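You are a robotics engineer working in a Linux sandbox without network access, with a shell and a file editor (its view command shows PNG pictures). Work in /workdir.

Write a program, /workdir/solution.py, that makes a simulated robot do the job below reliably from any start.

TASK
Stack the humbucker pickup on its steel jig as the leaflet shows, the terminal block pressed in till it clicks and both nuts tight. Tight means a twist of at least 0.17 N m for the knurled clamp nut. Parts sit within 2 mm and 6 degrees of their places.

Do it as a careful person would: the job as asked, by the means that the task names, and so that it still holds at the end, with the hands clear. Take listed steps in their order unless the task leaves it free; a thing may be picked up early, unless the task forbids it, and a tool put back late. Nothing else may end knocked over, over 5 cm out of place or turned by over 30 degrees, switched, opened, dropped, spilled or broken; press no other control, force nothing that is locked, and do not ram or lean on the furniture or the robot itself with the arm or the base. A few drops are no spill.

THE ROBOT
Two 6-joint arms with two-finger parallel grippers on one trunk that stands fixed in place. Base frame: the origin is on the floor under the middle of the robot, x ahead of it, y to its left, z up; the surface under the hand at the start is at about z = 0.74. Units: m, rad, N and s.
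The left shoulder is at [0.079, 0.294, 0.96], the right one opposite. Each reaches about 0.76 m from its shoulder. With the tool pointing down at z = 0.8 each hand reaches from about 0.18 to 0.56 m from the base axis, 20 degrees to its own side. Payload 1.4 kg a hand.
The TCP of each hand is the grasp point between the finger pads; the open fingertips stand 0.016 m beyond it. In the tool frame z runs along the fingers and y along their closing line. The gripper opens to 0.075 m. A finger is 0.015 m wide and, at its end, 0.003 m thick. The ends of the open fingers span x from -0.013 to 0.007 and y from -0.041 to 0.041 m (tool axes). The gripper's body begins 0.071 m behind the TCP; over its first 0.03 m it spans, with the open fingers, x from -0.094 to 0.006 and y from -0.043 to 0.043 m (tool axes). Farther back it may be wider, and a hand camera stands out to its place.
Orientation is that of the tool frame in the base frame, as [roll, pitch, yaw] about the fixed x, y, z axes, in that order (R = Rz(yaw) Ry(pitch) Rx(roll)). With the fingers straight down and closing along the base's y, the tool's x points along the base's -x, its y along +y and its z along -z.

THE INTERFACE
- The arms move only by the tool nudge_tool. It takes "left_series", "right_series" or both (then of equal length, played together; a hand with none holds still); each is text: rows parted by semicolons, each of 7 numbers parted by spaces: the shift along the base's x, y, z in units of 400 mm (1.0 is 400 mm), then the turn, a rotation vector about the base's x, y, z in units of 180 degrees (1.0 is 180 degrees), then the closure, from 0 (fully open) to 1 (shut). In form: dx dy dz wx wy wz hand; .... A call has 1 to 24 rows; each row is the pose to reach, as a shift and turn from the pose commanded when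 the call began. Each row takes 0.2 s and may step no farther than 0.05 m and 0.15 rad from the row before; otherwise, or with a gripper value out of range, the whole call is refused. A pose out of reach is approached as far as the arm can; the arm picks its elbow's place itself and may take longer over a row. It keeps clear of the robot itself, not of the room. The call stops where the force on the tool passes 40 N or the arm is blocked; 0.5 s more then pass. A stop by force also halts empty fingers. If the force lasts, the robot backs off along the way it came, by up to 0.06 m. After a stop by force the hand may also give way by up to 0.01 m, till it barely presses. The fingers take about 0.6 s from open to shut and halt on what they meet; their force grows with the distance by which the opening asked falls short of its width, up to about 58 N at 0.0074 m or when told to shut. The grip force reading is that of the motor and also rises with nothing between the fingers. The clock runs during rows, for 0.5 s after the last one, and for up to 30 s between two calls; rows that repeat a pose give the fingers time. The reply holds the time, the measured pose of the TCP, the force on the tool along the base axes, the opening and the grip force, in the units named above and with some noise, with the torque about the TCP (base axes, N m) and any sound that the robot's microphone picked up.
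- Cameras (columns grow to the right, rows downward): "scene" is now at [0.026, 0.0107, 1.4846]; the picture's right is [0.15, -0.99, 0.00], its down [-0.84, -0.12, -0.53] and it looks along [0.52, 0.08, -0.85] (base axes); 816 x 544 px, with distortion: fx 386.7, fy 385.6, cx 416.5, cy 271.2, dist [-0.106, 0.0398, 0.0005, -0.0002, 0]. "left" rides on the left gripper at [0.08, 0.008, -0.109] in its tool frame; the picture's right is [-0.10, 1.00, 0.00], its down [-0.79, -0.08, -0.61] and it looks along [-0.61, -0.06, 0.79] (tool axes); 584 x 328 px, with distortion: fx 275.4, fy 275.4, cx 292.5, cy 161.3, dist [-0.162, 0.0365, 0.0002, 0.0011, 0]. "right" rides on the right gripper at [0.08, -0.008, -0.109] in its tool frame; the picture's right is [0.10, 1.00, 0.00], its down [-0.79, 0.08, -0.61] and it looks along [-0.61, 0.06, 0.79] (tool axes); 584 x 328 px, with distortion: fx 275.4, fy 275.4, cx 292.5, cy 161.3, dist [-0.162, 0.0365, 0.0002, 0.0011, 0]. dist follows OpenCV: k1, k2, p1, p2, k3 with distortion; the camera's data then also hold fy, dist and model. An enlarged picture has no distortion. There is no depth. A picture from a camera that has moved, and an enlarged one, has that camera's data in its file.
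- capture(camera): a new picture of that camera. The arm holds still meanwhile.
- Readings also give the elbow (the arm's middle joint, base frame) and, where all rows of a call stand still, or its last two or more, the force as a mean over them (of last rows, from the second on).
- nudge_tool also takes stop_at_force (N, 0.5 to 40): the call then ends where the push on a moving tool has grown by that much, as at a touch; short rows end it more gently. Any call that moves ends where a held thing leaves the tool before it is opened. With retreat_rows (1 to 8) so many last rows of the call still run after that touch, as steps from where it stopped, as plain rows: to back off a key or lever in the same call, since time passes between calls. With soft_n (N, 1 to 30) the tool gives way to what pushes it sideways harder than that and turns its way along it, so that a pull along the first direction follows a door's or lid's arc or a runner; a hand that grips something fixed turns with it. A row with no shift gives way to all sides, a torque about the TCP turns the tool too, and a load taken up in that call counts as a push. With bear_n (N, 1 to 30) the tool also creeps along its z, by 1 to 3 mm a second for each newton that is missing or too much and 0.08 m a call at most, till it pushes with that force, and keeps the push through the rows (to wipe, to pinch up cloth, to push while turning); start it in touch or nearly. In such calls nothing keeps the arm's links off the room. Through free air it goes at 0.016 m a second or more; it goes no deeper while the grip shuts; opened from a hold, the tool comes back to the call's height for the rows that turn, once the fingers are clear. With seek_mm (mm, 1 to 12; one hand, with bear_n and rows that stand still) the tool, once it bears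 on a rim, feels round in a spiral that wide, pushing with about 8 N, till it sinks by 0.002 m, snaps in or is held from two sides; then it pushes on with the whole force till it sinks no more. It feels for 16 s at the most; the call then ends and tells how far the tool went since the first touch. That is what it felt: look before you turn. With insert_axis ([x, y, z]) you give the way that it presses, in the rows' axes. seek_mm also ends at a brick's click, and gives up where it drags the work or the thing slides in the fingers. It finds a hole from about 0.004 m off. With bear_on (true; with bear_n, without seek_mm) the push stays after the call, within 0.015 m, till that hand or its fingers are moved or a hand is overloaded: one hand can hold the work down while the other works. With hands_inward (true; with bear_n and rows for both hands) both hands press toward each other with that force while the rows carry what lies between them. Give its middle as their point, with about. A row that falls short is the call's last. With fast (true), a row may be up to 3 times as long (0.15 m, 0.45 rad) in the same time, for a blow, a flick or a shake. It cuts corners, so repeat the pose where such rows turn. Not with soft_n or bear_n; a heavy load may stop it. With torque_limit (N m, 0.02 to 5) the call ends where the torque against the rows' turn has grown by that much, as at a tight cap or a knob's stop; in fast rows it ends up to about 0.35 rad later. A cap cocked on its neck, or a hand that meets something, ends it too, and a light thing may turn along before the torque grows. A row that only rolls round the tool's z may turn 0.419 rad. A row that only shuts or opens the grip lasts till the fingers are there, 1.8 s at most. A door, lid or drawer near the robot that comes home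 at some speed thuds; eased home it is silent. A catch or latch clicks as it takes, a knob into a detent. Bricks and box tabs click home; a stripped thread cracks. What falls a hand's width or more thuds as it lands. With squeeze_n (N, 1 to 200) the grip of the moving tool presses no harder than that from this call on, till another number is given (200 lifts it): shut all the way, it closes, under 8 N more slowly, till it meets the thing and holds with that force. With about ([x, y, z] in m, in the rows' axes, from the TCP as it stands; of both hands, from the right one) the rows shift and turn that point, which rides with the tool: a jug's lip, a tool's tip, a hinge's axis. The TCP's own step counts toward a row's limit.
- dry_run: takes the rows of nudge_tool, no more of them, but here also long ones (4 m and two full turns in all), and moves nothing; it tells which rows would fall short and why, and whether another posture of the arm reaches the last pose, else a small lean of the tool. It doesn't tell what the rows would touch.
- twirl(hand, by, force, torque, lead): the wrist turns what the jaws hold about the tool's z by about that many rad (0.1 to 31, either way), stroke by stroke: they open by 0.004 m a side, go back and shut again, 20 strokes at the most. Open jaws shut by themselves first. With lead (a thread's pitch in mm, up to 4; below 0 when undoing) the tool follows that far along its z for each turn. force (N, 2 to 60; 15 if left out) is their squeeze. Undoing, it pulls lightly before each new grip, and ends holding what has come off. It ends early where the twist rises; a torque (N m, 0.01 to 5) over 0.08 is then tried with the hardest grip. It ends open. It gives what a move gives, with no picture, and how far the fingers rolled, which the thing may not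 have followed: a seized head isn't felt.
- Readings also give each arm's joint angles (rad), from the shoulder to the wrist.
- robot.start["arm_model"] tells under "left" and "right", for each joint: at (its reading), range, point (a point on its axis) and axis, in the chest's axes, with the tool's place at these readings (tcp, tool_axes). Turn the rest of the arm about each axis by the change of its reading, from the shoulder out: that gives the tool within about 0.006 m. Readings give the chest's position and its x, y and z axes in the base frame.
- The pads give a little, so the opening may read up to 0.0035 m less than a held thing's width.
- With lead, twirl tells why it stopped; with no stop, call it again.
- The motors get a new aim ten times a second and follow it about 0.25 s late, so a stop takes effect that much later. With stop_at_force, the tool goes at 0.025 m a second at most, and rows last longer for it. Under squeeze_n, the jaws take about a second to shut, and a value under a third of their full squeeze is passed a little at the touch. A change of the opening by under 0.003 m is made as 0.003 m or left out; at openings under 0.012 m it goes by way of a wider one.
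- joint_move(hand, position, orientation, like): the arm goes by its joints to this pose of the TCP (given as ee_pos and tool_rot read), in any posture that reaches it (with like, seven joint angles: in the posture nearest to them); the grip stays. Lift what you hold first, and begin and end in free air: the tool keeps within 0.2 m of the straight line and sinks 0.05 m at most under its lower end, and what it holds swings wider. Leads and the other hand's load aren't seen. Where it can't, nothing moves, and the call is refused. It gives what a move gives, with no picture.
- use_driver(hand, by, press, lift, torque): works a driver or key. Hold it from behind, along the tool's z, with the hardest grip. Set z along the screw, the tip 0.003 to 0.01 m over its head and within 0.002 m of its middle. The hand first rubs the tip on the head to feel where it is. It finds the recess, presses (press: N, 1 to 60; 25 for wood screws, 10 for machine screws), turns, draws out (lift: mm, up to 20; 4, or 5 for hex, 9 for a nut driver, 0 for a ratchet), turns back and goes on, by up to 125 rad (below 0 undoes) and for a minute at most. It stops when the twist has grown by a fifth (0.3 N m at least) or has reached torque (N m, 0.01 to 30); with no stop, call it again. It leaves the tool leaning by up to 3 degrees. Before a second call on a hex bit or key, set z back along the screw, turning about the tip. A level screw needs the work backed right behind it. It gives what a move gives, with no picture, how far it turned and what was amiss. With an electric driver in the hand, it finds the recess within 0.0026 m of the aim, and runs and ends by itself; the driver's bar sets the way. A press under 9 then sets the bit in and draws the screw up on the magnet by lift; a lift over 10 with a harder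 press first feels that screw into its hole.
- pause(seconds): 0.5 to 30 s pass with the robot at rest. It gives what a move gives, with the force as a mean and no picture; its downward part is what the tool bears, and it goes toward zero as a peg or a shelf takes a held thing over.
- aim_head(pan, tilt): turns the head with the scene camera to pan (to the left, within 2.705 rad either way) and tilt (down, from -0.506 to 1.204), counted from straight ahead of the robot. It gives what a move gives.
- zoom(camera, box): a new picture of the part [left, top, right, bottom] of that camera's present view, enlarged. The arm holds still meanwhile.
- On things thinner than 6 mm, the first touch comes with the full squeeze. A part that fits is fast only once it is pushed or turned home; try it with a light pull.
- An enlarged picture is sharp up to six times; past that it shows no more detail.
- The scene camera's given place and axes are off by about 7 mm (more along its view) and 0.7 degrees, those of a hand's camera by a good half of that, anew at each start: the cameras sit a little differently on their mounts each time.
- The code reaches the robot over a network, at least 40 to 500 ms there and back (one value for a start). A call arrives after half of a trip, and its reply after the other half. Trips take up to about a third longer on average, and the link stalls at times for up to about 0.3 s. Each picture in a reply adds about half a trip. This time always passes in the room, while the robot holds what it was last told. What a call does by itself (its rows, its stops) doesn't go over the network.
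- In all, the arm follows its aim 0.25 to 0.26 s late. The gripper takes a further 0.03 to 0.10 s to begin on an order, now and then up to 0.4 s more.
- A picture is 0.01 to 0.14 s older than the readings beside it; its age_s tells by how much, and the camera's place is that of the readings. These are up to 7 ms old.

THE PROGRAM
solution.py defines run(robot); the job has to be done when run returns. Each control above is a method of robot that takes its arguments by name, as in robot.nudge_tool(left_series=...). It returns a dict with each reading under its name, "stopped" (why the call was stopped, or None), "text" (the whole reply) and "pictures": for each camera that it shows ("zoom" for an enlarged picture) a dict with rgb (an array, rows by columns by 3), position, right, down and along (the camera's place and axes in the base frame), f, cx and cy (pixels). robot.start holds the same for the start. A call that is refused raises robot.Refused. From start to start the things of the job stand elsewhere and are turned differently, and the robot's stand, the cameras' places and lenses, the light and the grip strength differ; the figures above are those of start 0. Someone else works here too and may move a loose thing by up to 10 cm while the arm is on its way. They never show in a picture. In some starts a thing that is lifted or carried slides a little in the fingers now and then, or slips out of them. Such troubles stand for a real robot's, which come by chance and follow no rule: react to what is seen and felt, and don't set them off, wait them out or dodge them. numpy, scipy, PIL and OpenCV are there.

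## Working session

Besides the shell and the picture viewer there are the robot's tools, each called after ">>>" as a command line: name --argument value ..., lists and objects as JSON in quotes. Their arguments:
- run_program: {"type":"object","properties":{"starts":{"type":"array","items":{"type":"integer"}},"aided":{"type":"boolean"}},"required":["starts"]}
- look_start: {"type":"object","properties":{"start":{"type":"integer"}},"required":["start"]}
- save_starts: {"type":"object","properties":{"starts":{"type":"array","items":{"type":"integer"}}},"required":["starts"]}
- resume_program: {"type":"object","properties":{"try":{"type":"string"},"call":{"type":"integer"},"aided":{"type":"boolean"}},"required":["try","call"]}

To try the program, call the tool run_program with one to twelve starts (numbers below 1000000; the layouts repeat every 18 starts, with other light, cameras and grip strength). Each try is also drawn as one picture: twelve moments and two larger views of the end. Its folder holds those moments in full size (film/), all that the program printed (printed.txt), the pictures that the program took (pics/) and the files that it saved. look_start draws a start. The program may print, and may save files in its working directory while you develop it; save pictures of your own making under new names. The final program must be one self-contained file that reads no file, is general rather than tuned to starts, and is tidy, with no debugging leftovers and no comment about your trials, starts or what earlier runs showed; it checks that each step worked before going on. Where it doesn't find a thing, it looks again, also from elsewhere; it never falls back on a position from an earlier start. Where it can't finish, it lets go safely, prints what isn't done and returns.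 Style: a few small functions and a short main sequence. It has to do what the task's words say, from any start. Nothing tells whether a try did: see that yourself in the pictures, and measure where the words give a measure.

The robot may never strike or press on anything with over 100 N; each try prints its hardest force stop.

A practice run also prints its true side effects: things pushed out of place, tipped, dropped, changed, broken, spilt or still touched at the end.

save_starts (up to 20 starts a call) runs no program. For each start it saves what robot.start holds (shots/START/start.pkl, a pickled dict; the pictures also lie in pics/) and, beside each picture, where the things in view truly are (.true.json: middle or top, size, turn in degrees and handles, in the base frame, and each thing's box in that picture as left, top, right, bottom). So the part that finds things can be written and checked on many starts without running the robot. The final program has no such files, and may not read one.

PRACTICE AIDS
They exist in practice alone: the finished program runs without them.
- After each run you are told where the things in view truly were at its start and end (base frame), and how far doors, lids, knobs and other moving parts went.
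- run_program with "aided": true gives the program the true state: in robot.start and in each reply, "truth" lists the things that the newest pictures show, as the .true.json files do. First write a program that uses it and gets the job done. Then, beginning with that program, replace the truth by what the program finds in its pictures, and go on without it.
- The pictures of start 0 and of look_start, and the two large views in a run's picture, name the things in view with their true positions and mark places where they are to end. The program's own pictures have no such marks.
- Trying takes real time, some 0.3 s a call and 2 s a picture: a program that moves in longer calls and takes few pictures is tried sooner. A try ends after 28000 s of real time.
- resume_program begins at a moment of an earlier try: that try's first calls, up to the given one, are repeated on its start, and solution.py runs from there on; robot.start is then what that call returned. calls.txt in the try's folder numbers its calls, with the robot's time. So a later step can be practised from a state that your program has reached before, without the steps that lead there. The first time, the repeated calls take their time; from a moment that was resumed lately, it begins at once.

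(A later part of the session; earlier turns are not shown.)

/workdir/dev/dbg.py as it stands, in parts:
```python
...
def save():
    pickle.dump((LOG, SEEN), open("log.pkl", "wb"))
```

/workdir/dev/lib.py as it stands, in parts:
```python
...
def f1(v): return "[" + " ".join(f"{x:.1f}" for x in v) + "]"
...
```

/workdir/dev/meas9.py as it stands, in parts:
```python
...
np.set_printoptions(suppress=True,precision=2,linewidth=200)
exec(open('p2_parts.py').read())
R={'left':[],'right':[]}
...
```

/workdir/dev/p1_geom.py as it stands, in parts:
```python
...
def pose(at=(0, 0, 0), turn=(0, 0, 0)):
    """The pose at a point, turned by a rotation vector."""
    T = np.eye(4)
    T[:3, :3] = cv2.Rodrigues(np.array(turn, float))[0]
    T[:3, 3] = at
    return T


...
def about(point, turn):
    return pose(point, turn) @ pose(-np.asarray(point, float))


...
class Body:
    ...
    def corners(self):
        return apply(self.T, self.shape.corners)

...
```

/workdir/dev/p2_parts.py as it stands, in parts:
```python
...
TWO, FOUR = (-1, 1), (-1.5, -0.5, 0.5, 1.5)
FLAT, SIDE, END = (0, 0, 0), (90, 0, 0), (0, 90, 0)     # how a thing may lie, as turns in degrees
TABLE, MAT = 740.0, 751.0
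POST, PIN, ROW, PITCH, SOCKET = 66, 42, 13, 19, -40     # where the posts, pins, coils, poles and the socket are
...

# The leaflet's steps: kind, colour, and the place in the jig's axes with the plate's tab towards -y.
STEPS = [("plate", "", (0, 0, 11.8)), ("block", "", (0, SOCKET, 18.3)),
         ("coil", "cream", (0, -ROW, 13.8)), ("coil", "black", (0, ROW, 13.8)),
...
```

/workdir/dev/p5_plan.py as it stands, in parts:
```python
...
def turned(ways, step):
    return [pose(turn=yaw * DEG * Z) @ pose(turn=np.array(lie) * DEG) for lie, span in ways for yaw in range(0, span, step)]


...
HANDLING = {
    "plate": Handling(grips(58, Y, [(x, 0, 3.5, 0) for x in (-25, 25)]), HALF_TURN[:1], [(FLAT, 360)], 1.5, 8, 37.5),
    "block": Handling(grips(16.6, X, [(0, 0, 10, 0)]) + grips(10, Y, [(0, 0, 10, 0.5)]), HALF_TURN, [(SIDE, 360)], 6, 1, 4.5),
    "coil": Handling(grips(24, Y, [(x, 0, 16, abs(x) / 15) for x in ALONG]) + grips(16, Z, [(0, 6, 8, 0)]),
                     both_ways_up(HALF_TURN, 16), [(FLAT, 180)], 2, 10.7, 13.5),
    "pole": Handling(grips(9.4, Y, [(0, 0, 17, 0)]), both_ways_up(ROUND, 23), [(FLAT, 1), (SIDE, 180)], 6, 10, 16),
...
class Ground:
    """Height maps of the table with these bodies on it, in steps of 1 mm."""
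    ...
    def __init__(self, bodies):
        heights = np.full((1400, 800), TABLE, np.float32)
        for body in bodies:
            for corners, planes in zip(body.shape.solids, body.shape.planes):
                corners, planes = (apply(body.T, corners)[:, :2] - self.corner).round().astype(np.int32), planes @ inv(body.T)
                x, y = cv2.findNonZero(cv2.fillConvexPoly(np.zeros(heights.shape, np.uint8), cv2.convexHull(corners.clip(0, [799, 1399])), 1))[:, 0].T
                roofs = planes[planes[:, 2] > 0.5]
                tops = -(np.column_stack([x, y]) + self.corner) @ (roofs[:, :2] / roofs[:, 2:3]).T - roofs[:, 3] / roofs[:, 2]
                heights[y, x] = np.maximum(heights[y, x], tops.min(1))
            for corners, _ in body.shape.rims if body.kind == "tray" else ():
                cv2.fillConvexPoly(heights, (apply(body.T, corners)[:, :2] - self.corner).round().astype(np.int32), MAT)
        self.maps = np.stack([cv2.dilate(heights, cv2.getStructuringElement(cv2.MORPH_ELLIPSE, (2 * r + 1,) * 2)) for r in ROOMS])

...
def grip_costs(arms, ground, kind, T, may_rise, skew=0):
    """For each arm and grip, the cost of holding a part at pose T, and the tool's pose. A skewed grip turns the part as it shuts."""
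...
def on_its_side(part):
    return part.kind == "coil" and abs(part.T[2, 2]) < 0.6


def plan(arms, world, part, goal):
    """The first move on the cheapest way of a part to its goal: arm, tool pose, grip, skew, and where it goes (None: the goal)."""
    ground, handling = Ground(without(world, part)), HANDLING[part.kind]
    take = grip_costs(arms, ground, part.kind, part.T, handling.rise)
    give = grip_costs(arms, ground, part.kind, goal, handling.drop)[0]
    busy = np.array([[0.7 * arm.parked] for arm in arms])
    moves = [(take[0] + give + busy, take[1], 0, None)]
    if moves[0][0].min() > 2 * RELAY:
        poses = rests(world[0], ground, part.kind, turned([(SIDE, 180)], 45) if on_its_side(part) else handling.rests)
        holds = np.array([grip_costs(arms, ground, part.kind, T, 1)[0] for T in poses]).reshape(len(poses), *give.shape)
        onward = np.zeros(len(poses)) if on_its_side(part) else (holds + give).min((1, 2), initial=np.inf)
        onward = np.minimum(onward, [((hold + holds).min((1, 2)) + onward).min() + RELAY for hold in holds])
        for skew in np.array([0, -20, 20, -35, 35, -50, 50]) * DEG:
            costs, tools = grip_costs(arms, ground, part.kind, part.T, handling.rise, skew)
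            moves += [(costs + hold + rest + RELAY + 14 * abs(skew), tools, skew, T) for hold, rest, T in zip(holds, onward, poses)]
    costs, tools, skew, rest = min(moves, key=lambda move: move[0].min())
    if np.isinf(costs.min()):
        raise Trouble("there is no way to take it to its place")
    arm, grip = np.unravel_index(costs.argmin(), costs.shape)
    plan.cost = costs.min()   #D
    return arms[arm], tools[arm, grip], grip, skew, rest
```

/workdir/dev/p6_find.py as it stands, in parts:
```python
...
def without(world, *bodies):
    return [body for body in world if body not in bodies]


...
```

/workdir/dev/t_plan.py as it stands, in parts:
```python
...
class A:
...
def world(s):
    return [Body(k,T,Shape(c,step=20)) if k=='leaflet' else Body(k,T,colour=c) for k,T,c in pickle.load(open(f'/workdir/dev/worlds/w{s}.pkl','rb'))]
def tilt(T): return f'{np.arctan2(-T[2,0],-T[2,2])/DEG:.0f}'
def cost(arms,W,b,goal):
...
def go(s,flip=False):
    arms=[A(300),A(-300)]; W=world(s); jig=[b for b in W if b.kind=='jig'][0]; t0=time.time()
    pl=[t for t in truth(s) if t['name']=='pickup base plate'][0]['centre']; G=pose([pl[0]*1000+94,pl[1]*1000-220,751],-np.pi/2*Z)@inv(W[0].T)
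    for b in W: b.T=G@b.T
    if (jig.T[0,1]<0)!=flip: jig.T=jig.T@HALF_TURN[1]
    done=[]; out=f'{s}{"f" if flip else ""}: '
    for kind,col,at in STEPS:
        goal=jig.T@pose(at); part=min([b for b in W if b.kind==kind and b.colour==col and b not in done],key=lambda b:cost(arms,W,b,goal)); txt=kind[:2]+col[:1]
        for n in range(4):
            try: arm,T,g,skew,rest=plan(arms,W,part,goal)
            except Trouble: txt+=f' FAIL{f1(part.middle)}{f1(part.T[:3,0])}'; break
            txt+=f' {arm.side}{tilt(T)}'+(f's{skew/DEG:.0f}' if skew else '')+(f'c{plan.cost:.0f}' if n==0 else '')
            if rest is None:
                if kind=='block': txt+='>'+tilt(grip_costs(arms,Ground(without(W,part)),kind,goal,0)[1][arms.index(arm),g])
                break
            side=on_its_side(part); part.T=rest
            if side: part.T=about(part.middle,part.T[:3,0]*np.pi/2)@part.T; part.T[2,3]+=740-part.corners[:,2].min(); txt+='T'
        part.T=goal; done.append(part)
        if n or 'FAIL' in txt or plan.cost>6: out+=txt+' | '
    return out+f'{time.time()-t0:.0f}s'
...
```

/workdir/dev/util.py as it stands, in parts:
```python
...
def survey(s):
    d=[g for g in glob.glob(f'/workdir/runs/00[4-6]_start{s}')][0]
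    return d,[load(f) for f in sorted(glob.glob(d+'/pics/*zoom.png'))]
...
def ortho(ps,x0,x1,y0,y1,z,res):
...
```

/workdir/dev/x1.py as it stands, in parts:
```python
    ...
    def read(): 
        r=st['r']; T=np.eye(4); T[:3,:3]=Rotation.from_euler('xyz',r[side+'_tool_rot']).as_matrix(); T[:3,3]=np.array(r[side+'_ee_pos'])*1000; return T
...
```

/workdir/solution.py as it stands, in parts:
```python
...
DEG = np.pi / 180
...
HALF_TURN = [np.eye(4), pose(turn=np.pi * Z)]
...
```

View /workdir/start0/pics/000_scene.png

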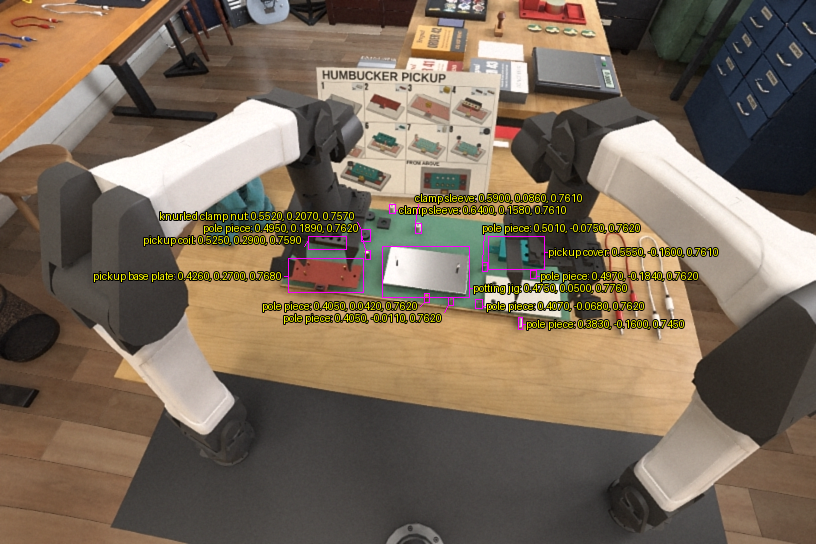

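```bash
cd /workdir/dev; export OMP_NUM_THREADS=1 OPENBLAS_NUM_THREADS=1; rm -f /tmp/a.png; cat > t_blk.py <<'E'
from t_plan import *
for s in (0,1,2,4,7):
    arms=[A(300),A(-300)]; W=world(s); jig=[b for b in W if b.kind=='jig'][0]
    if jig.T[0,1]<0: jig.T=jig.T@HALF_TURN[1]
    plate=[b for b in W if b.kind=='plate'][0]; plate.T=jig.T@pose(STEPS[0][2])
    part=[b for b in W if b.kind=='block'][0]; goal=jig.T@pose(STEPS[1][2])
    g=Ground(without(W,part))
    print(s,'block',f1(part.middle),'z',f1(part.T[:3,2]*10),'goal',f1(goal[:3,3]),f1(goal[:3,0]*10))
    for name,T,r in (('take',part.T,6),('give',goal,1),('give3',goal,3)):
        c,tl=grip_costs(arms,g,'block',T,r)
        for a in range(2):
            print('  ',name,a,[(int(i),tilt(tl[a,i]),round(c[a,i])) for i in np.flatnonzero(c[a]<30) if i<144][:22])
E
python t_blk.py; python - <<'E'
import sys; sys.path.insert(0,'/workdir/dev')
from util import *
d,ps=survey(0); Image.fromarray(ortho(ps,.30,.72,-.32,.42,.751,.0006)).save('/tmp/a.png')
E
```

```text
0 block [631.2 248.8 756.0] z [-7.0 7.2 0.0] goal [437.9 52.1 769.4] [0.0 -10.0 0.0]
   take 0 [(23, '25', 3), (24, '30', 2), (25, '35', 3), (26, '40', 3), (27, '45', 4), (28, '50', 4), (116, '50', 4), (117, '45', 4), (118, '40', 3), (119, '35', 3), (120, '30', 2), (121, '25', 3)]
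   take 1 []
   give 0 [(35, '-5', 1), (36, '-0', 0), (37, '5', 0), (38, '10', 0), (39, '15', 0), (40, '20', 0), (41, '25', 1), (42, '30', 1), (43, '35', 2), (44, '40', 2), (45, '45', 3), (46, '50', 3), (47, '55', 4), (48, '60', 5), (96, '60', 5), (97, '55', 4), (98, '50', 3), (99, '45', 3), (100, '40', 2), (101, '35', 2), (102, '30', 1), (103, '25', 1)]
   give 1 [(38, '10', 1), (39, '15', 0), (40, '20', 1), (41, '25', 1), (42, '30', 1), (43, '35', 2), (44, '40', 2), (45, '45', 3), (46, '50', 3), (47, '55', 4), (48, '60', 5), (96, '60', 5), (97, '55', 4), (98, '50', 3), (99, '45', 3), (100, '40', 2), (101, '35', 2), (102, '30', 1), (103, '25', 1), (104, '20', 1), (105, '15', 0), (106, '10', 1)]
   give3 0 [(35, '-5', 1), (36, '-0', 0), (37, '5', 0), (38, '10', 0), (39, '15', 0), (40, '20', 0), (41, '25', 1), (42, '30', 1), (43, '35', 2), (44, '40', 2), (45, '45', 3), (46, '50', 3), (47, '55', 4), (48, '60', 5), (49, '65', 6), (95, '65', 6), (96, '60', 5), (97, '55', 4), (98, '50', 3), (99, '45', 3), (100, '40', 2), (101, '35', 2)]
   give3 1 [(38, '10', 1), (39, '15', 0), (40, '20', 1), (41, '25', 1), (42, '30', 1), (43, '35', 2), (44, '40', 2), (45, '45', 3), (46, '50', 3), (47, '55', 4), (48, '60', 5), (49, '65', 6), (95, '65', 6), (96, '60', 5), (97, '55', 4), (98, '50', 3), (99, '45', 3), (100, '40', 2), (101, '35', 2), (102, '30', 1), (103, '25', 1), (104, '20', 1)]
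1 block [634.7 214.9 756.0] z [2.8 -9.6 -0.0] goal [443.7 44.2 769.4] [-0.0 -10.0 0.0]
   take 0 [(63, '45', 4), (64, '50', 4), (80, '50', 4), (81, '45', 4)]
   take 1 []
   give 0 [(35, '-5', 1), (36, '-0', 0), (37, '5', 0), (38, '10', 0), (39, '15', 0), (40, '20', 0), (41, '25', 1), (42, '30', 1), (43, '35', 2), (44, '40', 2), (45, '45', 3), (46, '50', 3), (47, '55', 4), (48, '60', 5), (96, '60', 5), (97, '55', 4), (98, '50', 3), (99, '45', 3), (100, '40', 2), (101, '35', 2), (102, '30', 1), (103, '25', 1)]
   give 1 [(38, '10', 1), (39, '15', 0), (40, '20', 1), (41, '25', 1), (42, '30', 1), (43, '35', 2), (44, '40', 2), (45, '45', 3), (46, '50', 3), (47, '55', 4), (48, '60', 5), (96, '60', 5), (97, '55', 4), (98, '50', 3), (99, '45', 3), (100, '40', 2), (101, '35', 2), (102, '30', 1), (103, '25', 1), (104, '20', 1), (105, '15', 0), (106, '10', 1)]
   give3 0 [(35, '-5', 1), (36, '-0', 0), (37, '5', 0), (38, '10', 0), (39, '15', 0), (40, '20', 0), (41, '25', 1), (42, '30', 1), (43, '35', 2), (44, '40', 2), (45, '45', 3), (46, '50', 3), (47, '55', 4), (48, '60', 5), (49, '65', 6), (95, '65', 6), (96, '60', 5), (97, '55', 4), (98, '50', 3), (99, '45', 3), (100, '40', 2), (101, '35', 2)]
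   give3 1 [(38, '10', 1), (39, '15', 0), (40, '20', 1), (41, '25', 1), (42, '30', 1), (43, '35', 2), (44, '40', 2), (45, '45', 3), (46, '50', 3), (47, '55', 4), (48, '60', 5), (49, '65', 6), (95, '65', 6), (96, '60', 5), (97, '55', 4), (98, '50', 3), (99, '45', 3), (100, '40', 2), (101, '35', 2), (102, '30', 1), (103, '25', 1), (104, '20', 1)]
2 block [570.2 2.7 756.0] z [9.6 2.7 -0.0] goal [430.9 -10.0 769.6] [10.0 -0.2 0.1]
   take 0 [(61, '35', 3), (62, '40', 3), (63, '45', 4), (81, '45', 4), (82, '40', 3), (83, '35', 3)]
   take 1 [(60, '30', 2), (61, '35', 3), (62, '40', 3), (63, '45', 4), (81, '45', 4), (82, '40', 3), (83, '35', 3), (84, '30', 2)]
   give 0 [(35, '-5', 2), (36, '0', 1), (37, '5', 0), (38, '10', 0), (39, '15', 0), (40, '20', 1), (41, '25', 1), (42, '30', 1), (43, '35', 2), (44, '40', 2), (45, '45', 3), (46, '50', 3), (47, '55', 6), (97, '55', 6), (98, '50', 3), (99, '45', 3), (100, '40', 2), (101, '35', 2), (102, '30', 1), (103, '25', 1), (104, '20', 1), (105, '15', 0)]
   give 1 [(35, '-5', 1), (36, '-0', 0), (37, '5', 0), (38, '10', 0), (39, '15', 0), (40, '20', 1), (41, '25', 1), (42, '30', 1), (43, '35', 2), (44, '40', 2), (45, '45', 3), (46, '50', 3), (47, '55', 4), (97, '55', 4), (98, '50', 3), (99, '45', 3), (100, '40', 2), (101, '35', 2), (102, '30', 1), (103, '25', 1), (104, '20', 1), (105, '15', 0)]
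   give3 0 [(35, '-5', 2), (36, '0', 1), (37, '5', 0), (38, '10', 0), (39, '15', 0), (40, '20', 1), (41, '25', 1), (42, '30', 1), (43, '35', 2), (44, '40', 2), (45, '45', 3), (46, '50', 3), (47, '55', 6), (97, '55', 6), (98, '50', 3), (99, '45', 3), (100, '40', 2), (101, '35', 2), (102, '30', 1), (103, '25', 1), (104, '20', 1), (105, '15', 0)]
   give3 1 [(35, '-5', 1), (36, '-0', 0), (37, '5', 0), (38, '10', 0), (39, '15', 0), (40, '20', 1), (41, '25', 1), (42, '30', 1), (43, '35', 2), (44, '40', 2), (45, '45', 3), (46, '50', 3), (47, '55', 4), (97, '55', 4), (98, '50', 3), (99, '45', 3), (100, '40', 2), (101, '35', 2), (102, '30', 1), (103, '25', 1), (104, '20', 1), (105, '15', 0)]
4 block [594.3 199.2 756.0] z [-6.8 -7.3 0.0] goal [494.9 62.3 769.5] [-0.2 -10.0 0.0]
   take 0 [(21, '15', 2), (22, '20', 2), (23, '25', 2), (24, '30', 2), (25, '35', 3), (26, '40', 3), (27, '45', 4), (52, '-10', 4), (92, '-10', 4), (117, '45', 4), (118, '40', 3), (119, '35', 3), (120, '30', 2), (121, '25', 2), (122, '20', 2), (123, '15', 2)]
   take 1 []
   give 0 [(37, '5', 1), (38, '10', 0), (39, '15', 0), (40, '20', 1), (41, '25', 1), (42, '30', 1), (43, '35', 1), (44, '40', 2), (45, '45', 3), (46, '50', 3), (47, '55', 4), (48, '60', 5), (96, '60', 5), (97, '55', 4), (98, '50', 3), (99, '45', 3), (100, '40', 2), (101, '35', 1), (102, '30', 1), (103, '25', 1), (104, '20', 1), (105, '15', 0)]
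   give 1 [(41, '25', 1), (42, '30', 1), (43, '35', 2), (44, '40', 2), (45, '45', 3), (46, '50', 3), (47, '55', 4), (48, '60', 5), (96, '60', 5), (97, '55', 4), (98, '50', 3), (99, '45', 3), (100, '40', 2), (101, '35', 2), (102, '30', 1), (103, '25', 1)]
   give3 0 [(37, '5', 1), (38, '10', 0), (39, '15', 0), (40, '20', 1), (41, '25', 1), (42, '30', 1), (43, '35', 1), (44, '40', 2), (45, '45', 3), (46, '50', 3), (47, '55', 4), (48, '60', 5), (49, '65', 6), (95, '65', 6), (96, '60', 5), (97, '55', 4), (98, '50', 3), (99, '45', 3), (100, '40', 2), (101, '35', 1), (102, '30', 1), (103, '25', 1)]
   give3 1 [(41, '25', 1), (42, '30', 1), (43, '35', 2), (44, '40', 2), (45, '45', 3), (46, '50', 3), (47, '55', 4), (48, '60', 5), (49, '65', 6), (95, '65', 6), (96, '60', 5), (97, '55', 4), (98, '50', 3), (99, '45', 3), (100, '40', 2), (101, '35', 2), (102, '30', 1), (103, '25', 1)]
7 block [644.1 140.8 756.0] z [-9.9 -1.3 0.0] goal [448.4 48.9 769.4] [-0.0 -10.0 0.0]
   take 0 [(24, '30', 2), (25, '35', 3), (119, '35', 3), (120, '30', 2)]
   take 1 []
   give 0 [(35, '-5', 1), (36, '-0', 1), (37, '5', 0), (38, '10', 0), (39, '15', 0), (40, '20', 0), (41, '25', 1), (42, '30', 1), (43, '35', 2), (44, '40', 2), (45, '45', 3), (46, '50', 3), (47, '55', 4), (48, '60', 5), (96, '60', 5), (97, '55', 4), (98, '50', 3), (99, '45', 3), (100, '40', 2), (101, '35', 2), (102, '30', 1), (103, '25', 1)]
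   give 1 [(38, '10', 1), (39, '15', 0), (40, '20', 1), (41, '25', 1), (42, '30', 1), (43, '35', 2), (44, '40', 2), (45, '45', 3), (46, '50', 3), (47, '55', 4), (48, '60', 5), (96, '60', 5), (97, '55', 4), (98, '50', 3), (99, '45', 3), (100, '40', 2), (101, '35', 2), (102, '30', 1), (103, '25', 1), (104, '20', 1), (105, '15', 0), (106, '10', 1)]
   give3 0 [(35, '-5', 1), (36, '-0', 1), (37, '5', 0), (38, '10', 0), (39, '15', 0), (40, '20', 0), (41, '25', 1), (42, '30', 1), (43, '35', 2), (44, '40', 2), (45, '45', 3), (46, '50', 3), (47, '55', 4), (48, '60', 5), (49, '65', 6), (95, '65', 6), (96, '60', 5), (97, '55', 4), (98, '50', 3), (99, '45', 3), (100, '40', 2), (101, '35', 2)]
   give3 1 [(38, '10', 1), (39, '15', 0), (40, '20', 1), (41, '25', 1), (42, '30', 1), (43, '35', 2), (44, '40', 2), (45, '45', 3), (46, '50', 3), (47, '55', 4), (48, '60', 5), (49, '65', 6), (95, '65', 6), (96, '60', 5), (97, '55', 4), (98, '50', 3), (99, '45', 3), (100, '40', 2), (101, '35', 2), (102, '30', 1), (103, '25', 1), (104, '20', 1)]
```

View /tmp/a.png

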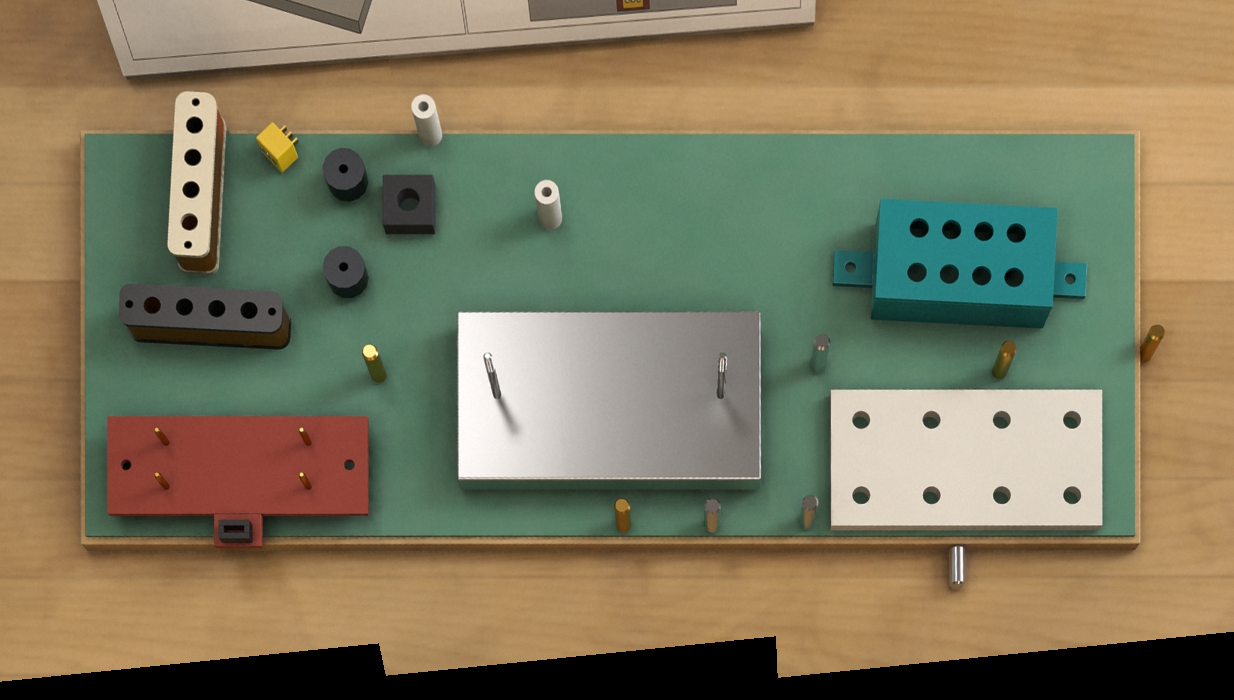

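```bash
cd /workdir/dev; export OMP_NUM_THREADS=1 OPENBLAS_NUM_THREADS=1
python - <<'E'
import re
s=open('p5_plan.py').read()
s=s.replace('''                x, y = cv2.findNonZero(cv2.fillConvexPoly(np.zeros(heights.shape, np.uint8), cv2.convexHull(corners.clip(0, [799, 1399])), 1))[:, 0].T
''','''                low = (corners := corners.clip(0, [799, 1399]).astype(np.int32)).min(0)
                patch = cv2.fillConvexPoly(np.zeros(np.ptp(corners, axis=0)[::-1] + 1, np.uint8), cv2.convexHull(corners - low), 1)
                x, y = (np.argwhere(patch)[:, ::-1] + low).T
''')
s=s.replace('''turned([(SIDE, 180)], 45) if on_its_side(part)''','''turned([(TIPPED, 360)], 45) if on_its_side(part)''')
s=s.replace('''part.kind, T, 1)[0] for T in poses]''','''part.kind, T, 1 if T[2, 2] > 0.9 else handling.rise)[0] for T in poses]''')
open('p5_plan.py','w').write(s)
s=open('p2_parts.py').read()
s=s.replace('''FLAT, SIDE, END = (0, 0, 0), (90, 0, 0), (0, 90, 0)     # how''','''FLAT, TIPPED, SIDE, END = (0, 0, 0), (42, 0, 0), (90, 0, 0), (0, 90, 0)     # how''')
s=s[:s.index("\n# The leaflet's steps")]+'''# The leaflet's steps: kind, colour, the step whose part guides this one (0: the jig), and the place in that part's axes.
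STEPS = [("jig", "", 0, (0, 0, 0)), ("plate", "", 0, (0, 0, 11.8)), ("block", "", 1, (0, SOCKET, 6.5)),
         ("coil", "cream", 1, (0, -ROW, 2)), ("coil", "black", 1, (0, ROW, 2)),
         *[("pole", metal, coil, (i * PITCH, 0, 0)) for metal, coil in (("brass", 3), ("steel", 4)) for i in FOUR],
         ("cover", "", 0, (0, 0, 13.8)),
         *[(kind, "", 0, (i * POST, 0, z)) for kind, z in (("sleeve", 16.3), ("nut", 36.3)) for i in TWO]]
'''
open('p2_parts.py','w').write(s)
s=open('t_plan.py').read()
s=s.replace('''    done=[]; out''','''    done=[jig]; out''').replace('for kind,col,at in STEPS:','for kind,col,gd,at in STEPS[1:]:').replace('goal=jig.T@pose(at)','goal=done[gd].T@pose(at)')
s=s.replace("if kind=='block': txt+='>'+tilt(grip_costs(arms,Ground(without(W,part)),kind,goal,0)[1][arms.index(arm),g])","txt+='>'+tilt(grip_costs(arms,Ground(without(W,part)),kind,goal,HANDLING[kind].drop)[1][arms.index(arm),g])")
s=s.replace("if side: part.T=about(part.middle,part.T[:3,0]*np.pi/2)@part.T;","if side: part.T=about(part.middle,-part.T[:3,0]*42*DEG)@part.T;")
s=s.replace("return f'{np.arctan2(-T[2,0],-T[2,2])/DEG:.0f}'","return f'{np.arctan2(-T[2,0],-T[2,2])/DEG:.0f}'+(f'/{np.arcsin(T[2,1])/DEG:.0f}' if abs(T[2,1])>.1 else '')")
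open('t_plan.py','w').write(s)
E
time python t_plan.py
```

```text
0: bl L30c17 R-40>50 | pos R50c12>-40 | 17s
1: bl L-20c19 L-40>50 | coc L-15s-20c15 L5>5 | pos R1c16 R-40>50 | 19s
2: bl R30c17 L-40>50 | 11s
3: bl L40s20c24 R-40>50 | coc L55c13>55 | pob L50c9>-40 | pob L50c10>-40 | pob L50c10>-40 | 12s
4: bl L10c15 L-40>50 | pos R50c15 L15>15 | co R50c9>50 | nu R52c8>52 | 18s
5: bl L15c15 R-40>50 | pob R-40c9>50 | 11s
6: bl L10c14 L-40>50 | pob L50c10>-40 | pos R50c12>-40 | 17s
7: bl L25c16 R-40>50 | coc L45s-35c33T L10>10 | cob L10/-37c11>10 | pob L50c9>-40 | pob L50c10>-40 | pos R50c12>-40 | co L50c9>50 | 20s
8: bl L15c15 R-40>49 | pob R46c10>-44 | 14s
9: bl R-25c18 R-40>50 | pob R-34c7>45 | pob L50c10>-40 | 11s
10: bl R45s-20c25 L-40>49 | pos R-40c9>49 | 11s
11: bl L10c15 L-40>50 | cob L45/13c11>55 | pos L50c12>-40 | 19s
12: bl L-10c16 L-40>52 | coc L40c23T L5>7 | 12s
13: bl R40c19 L-35>55 | coc L-15s20c15 L5>5 | pos R-40c9>50 | pos L-40c10>50 | co R40c9>40 | 20s
14: bl L15c15 R-40>50 | pob L50c9>-40 | pob R-40c9>50 | co L55c11>55 | 12s
15: bl L0c15 L-40>50 | coc L45s-35c34T L10>10 | pob L45c9>-45 | pos L-40c11>50 | 18s
16: bl L5c14 L-40>50 | coc L29c6>40 | 10s
17: bl L45c9>-45 | 11s
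real	2m17.962s
user	4m7.745s
sys	0m9.135s
```

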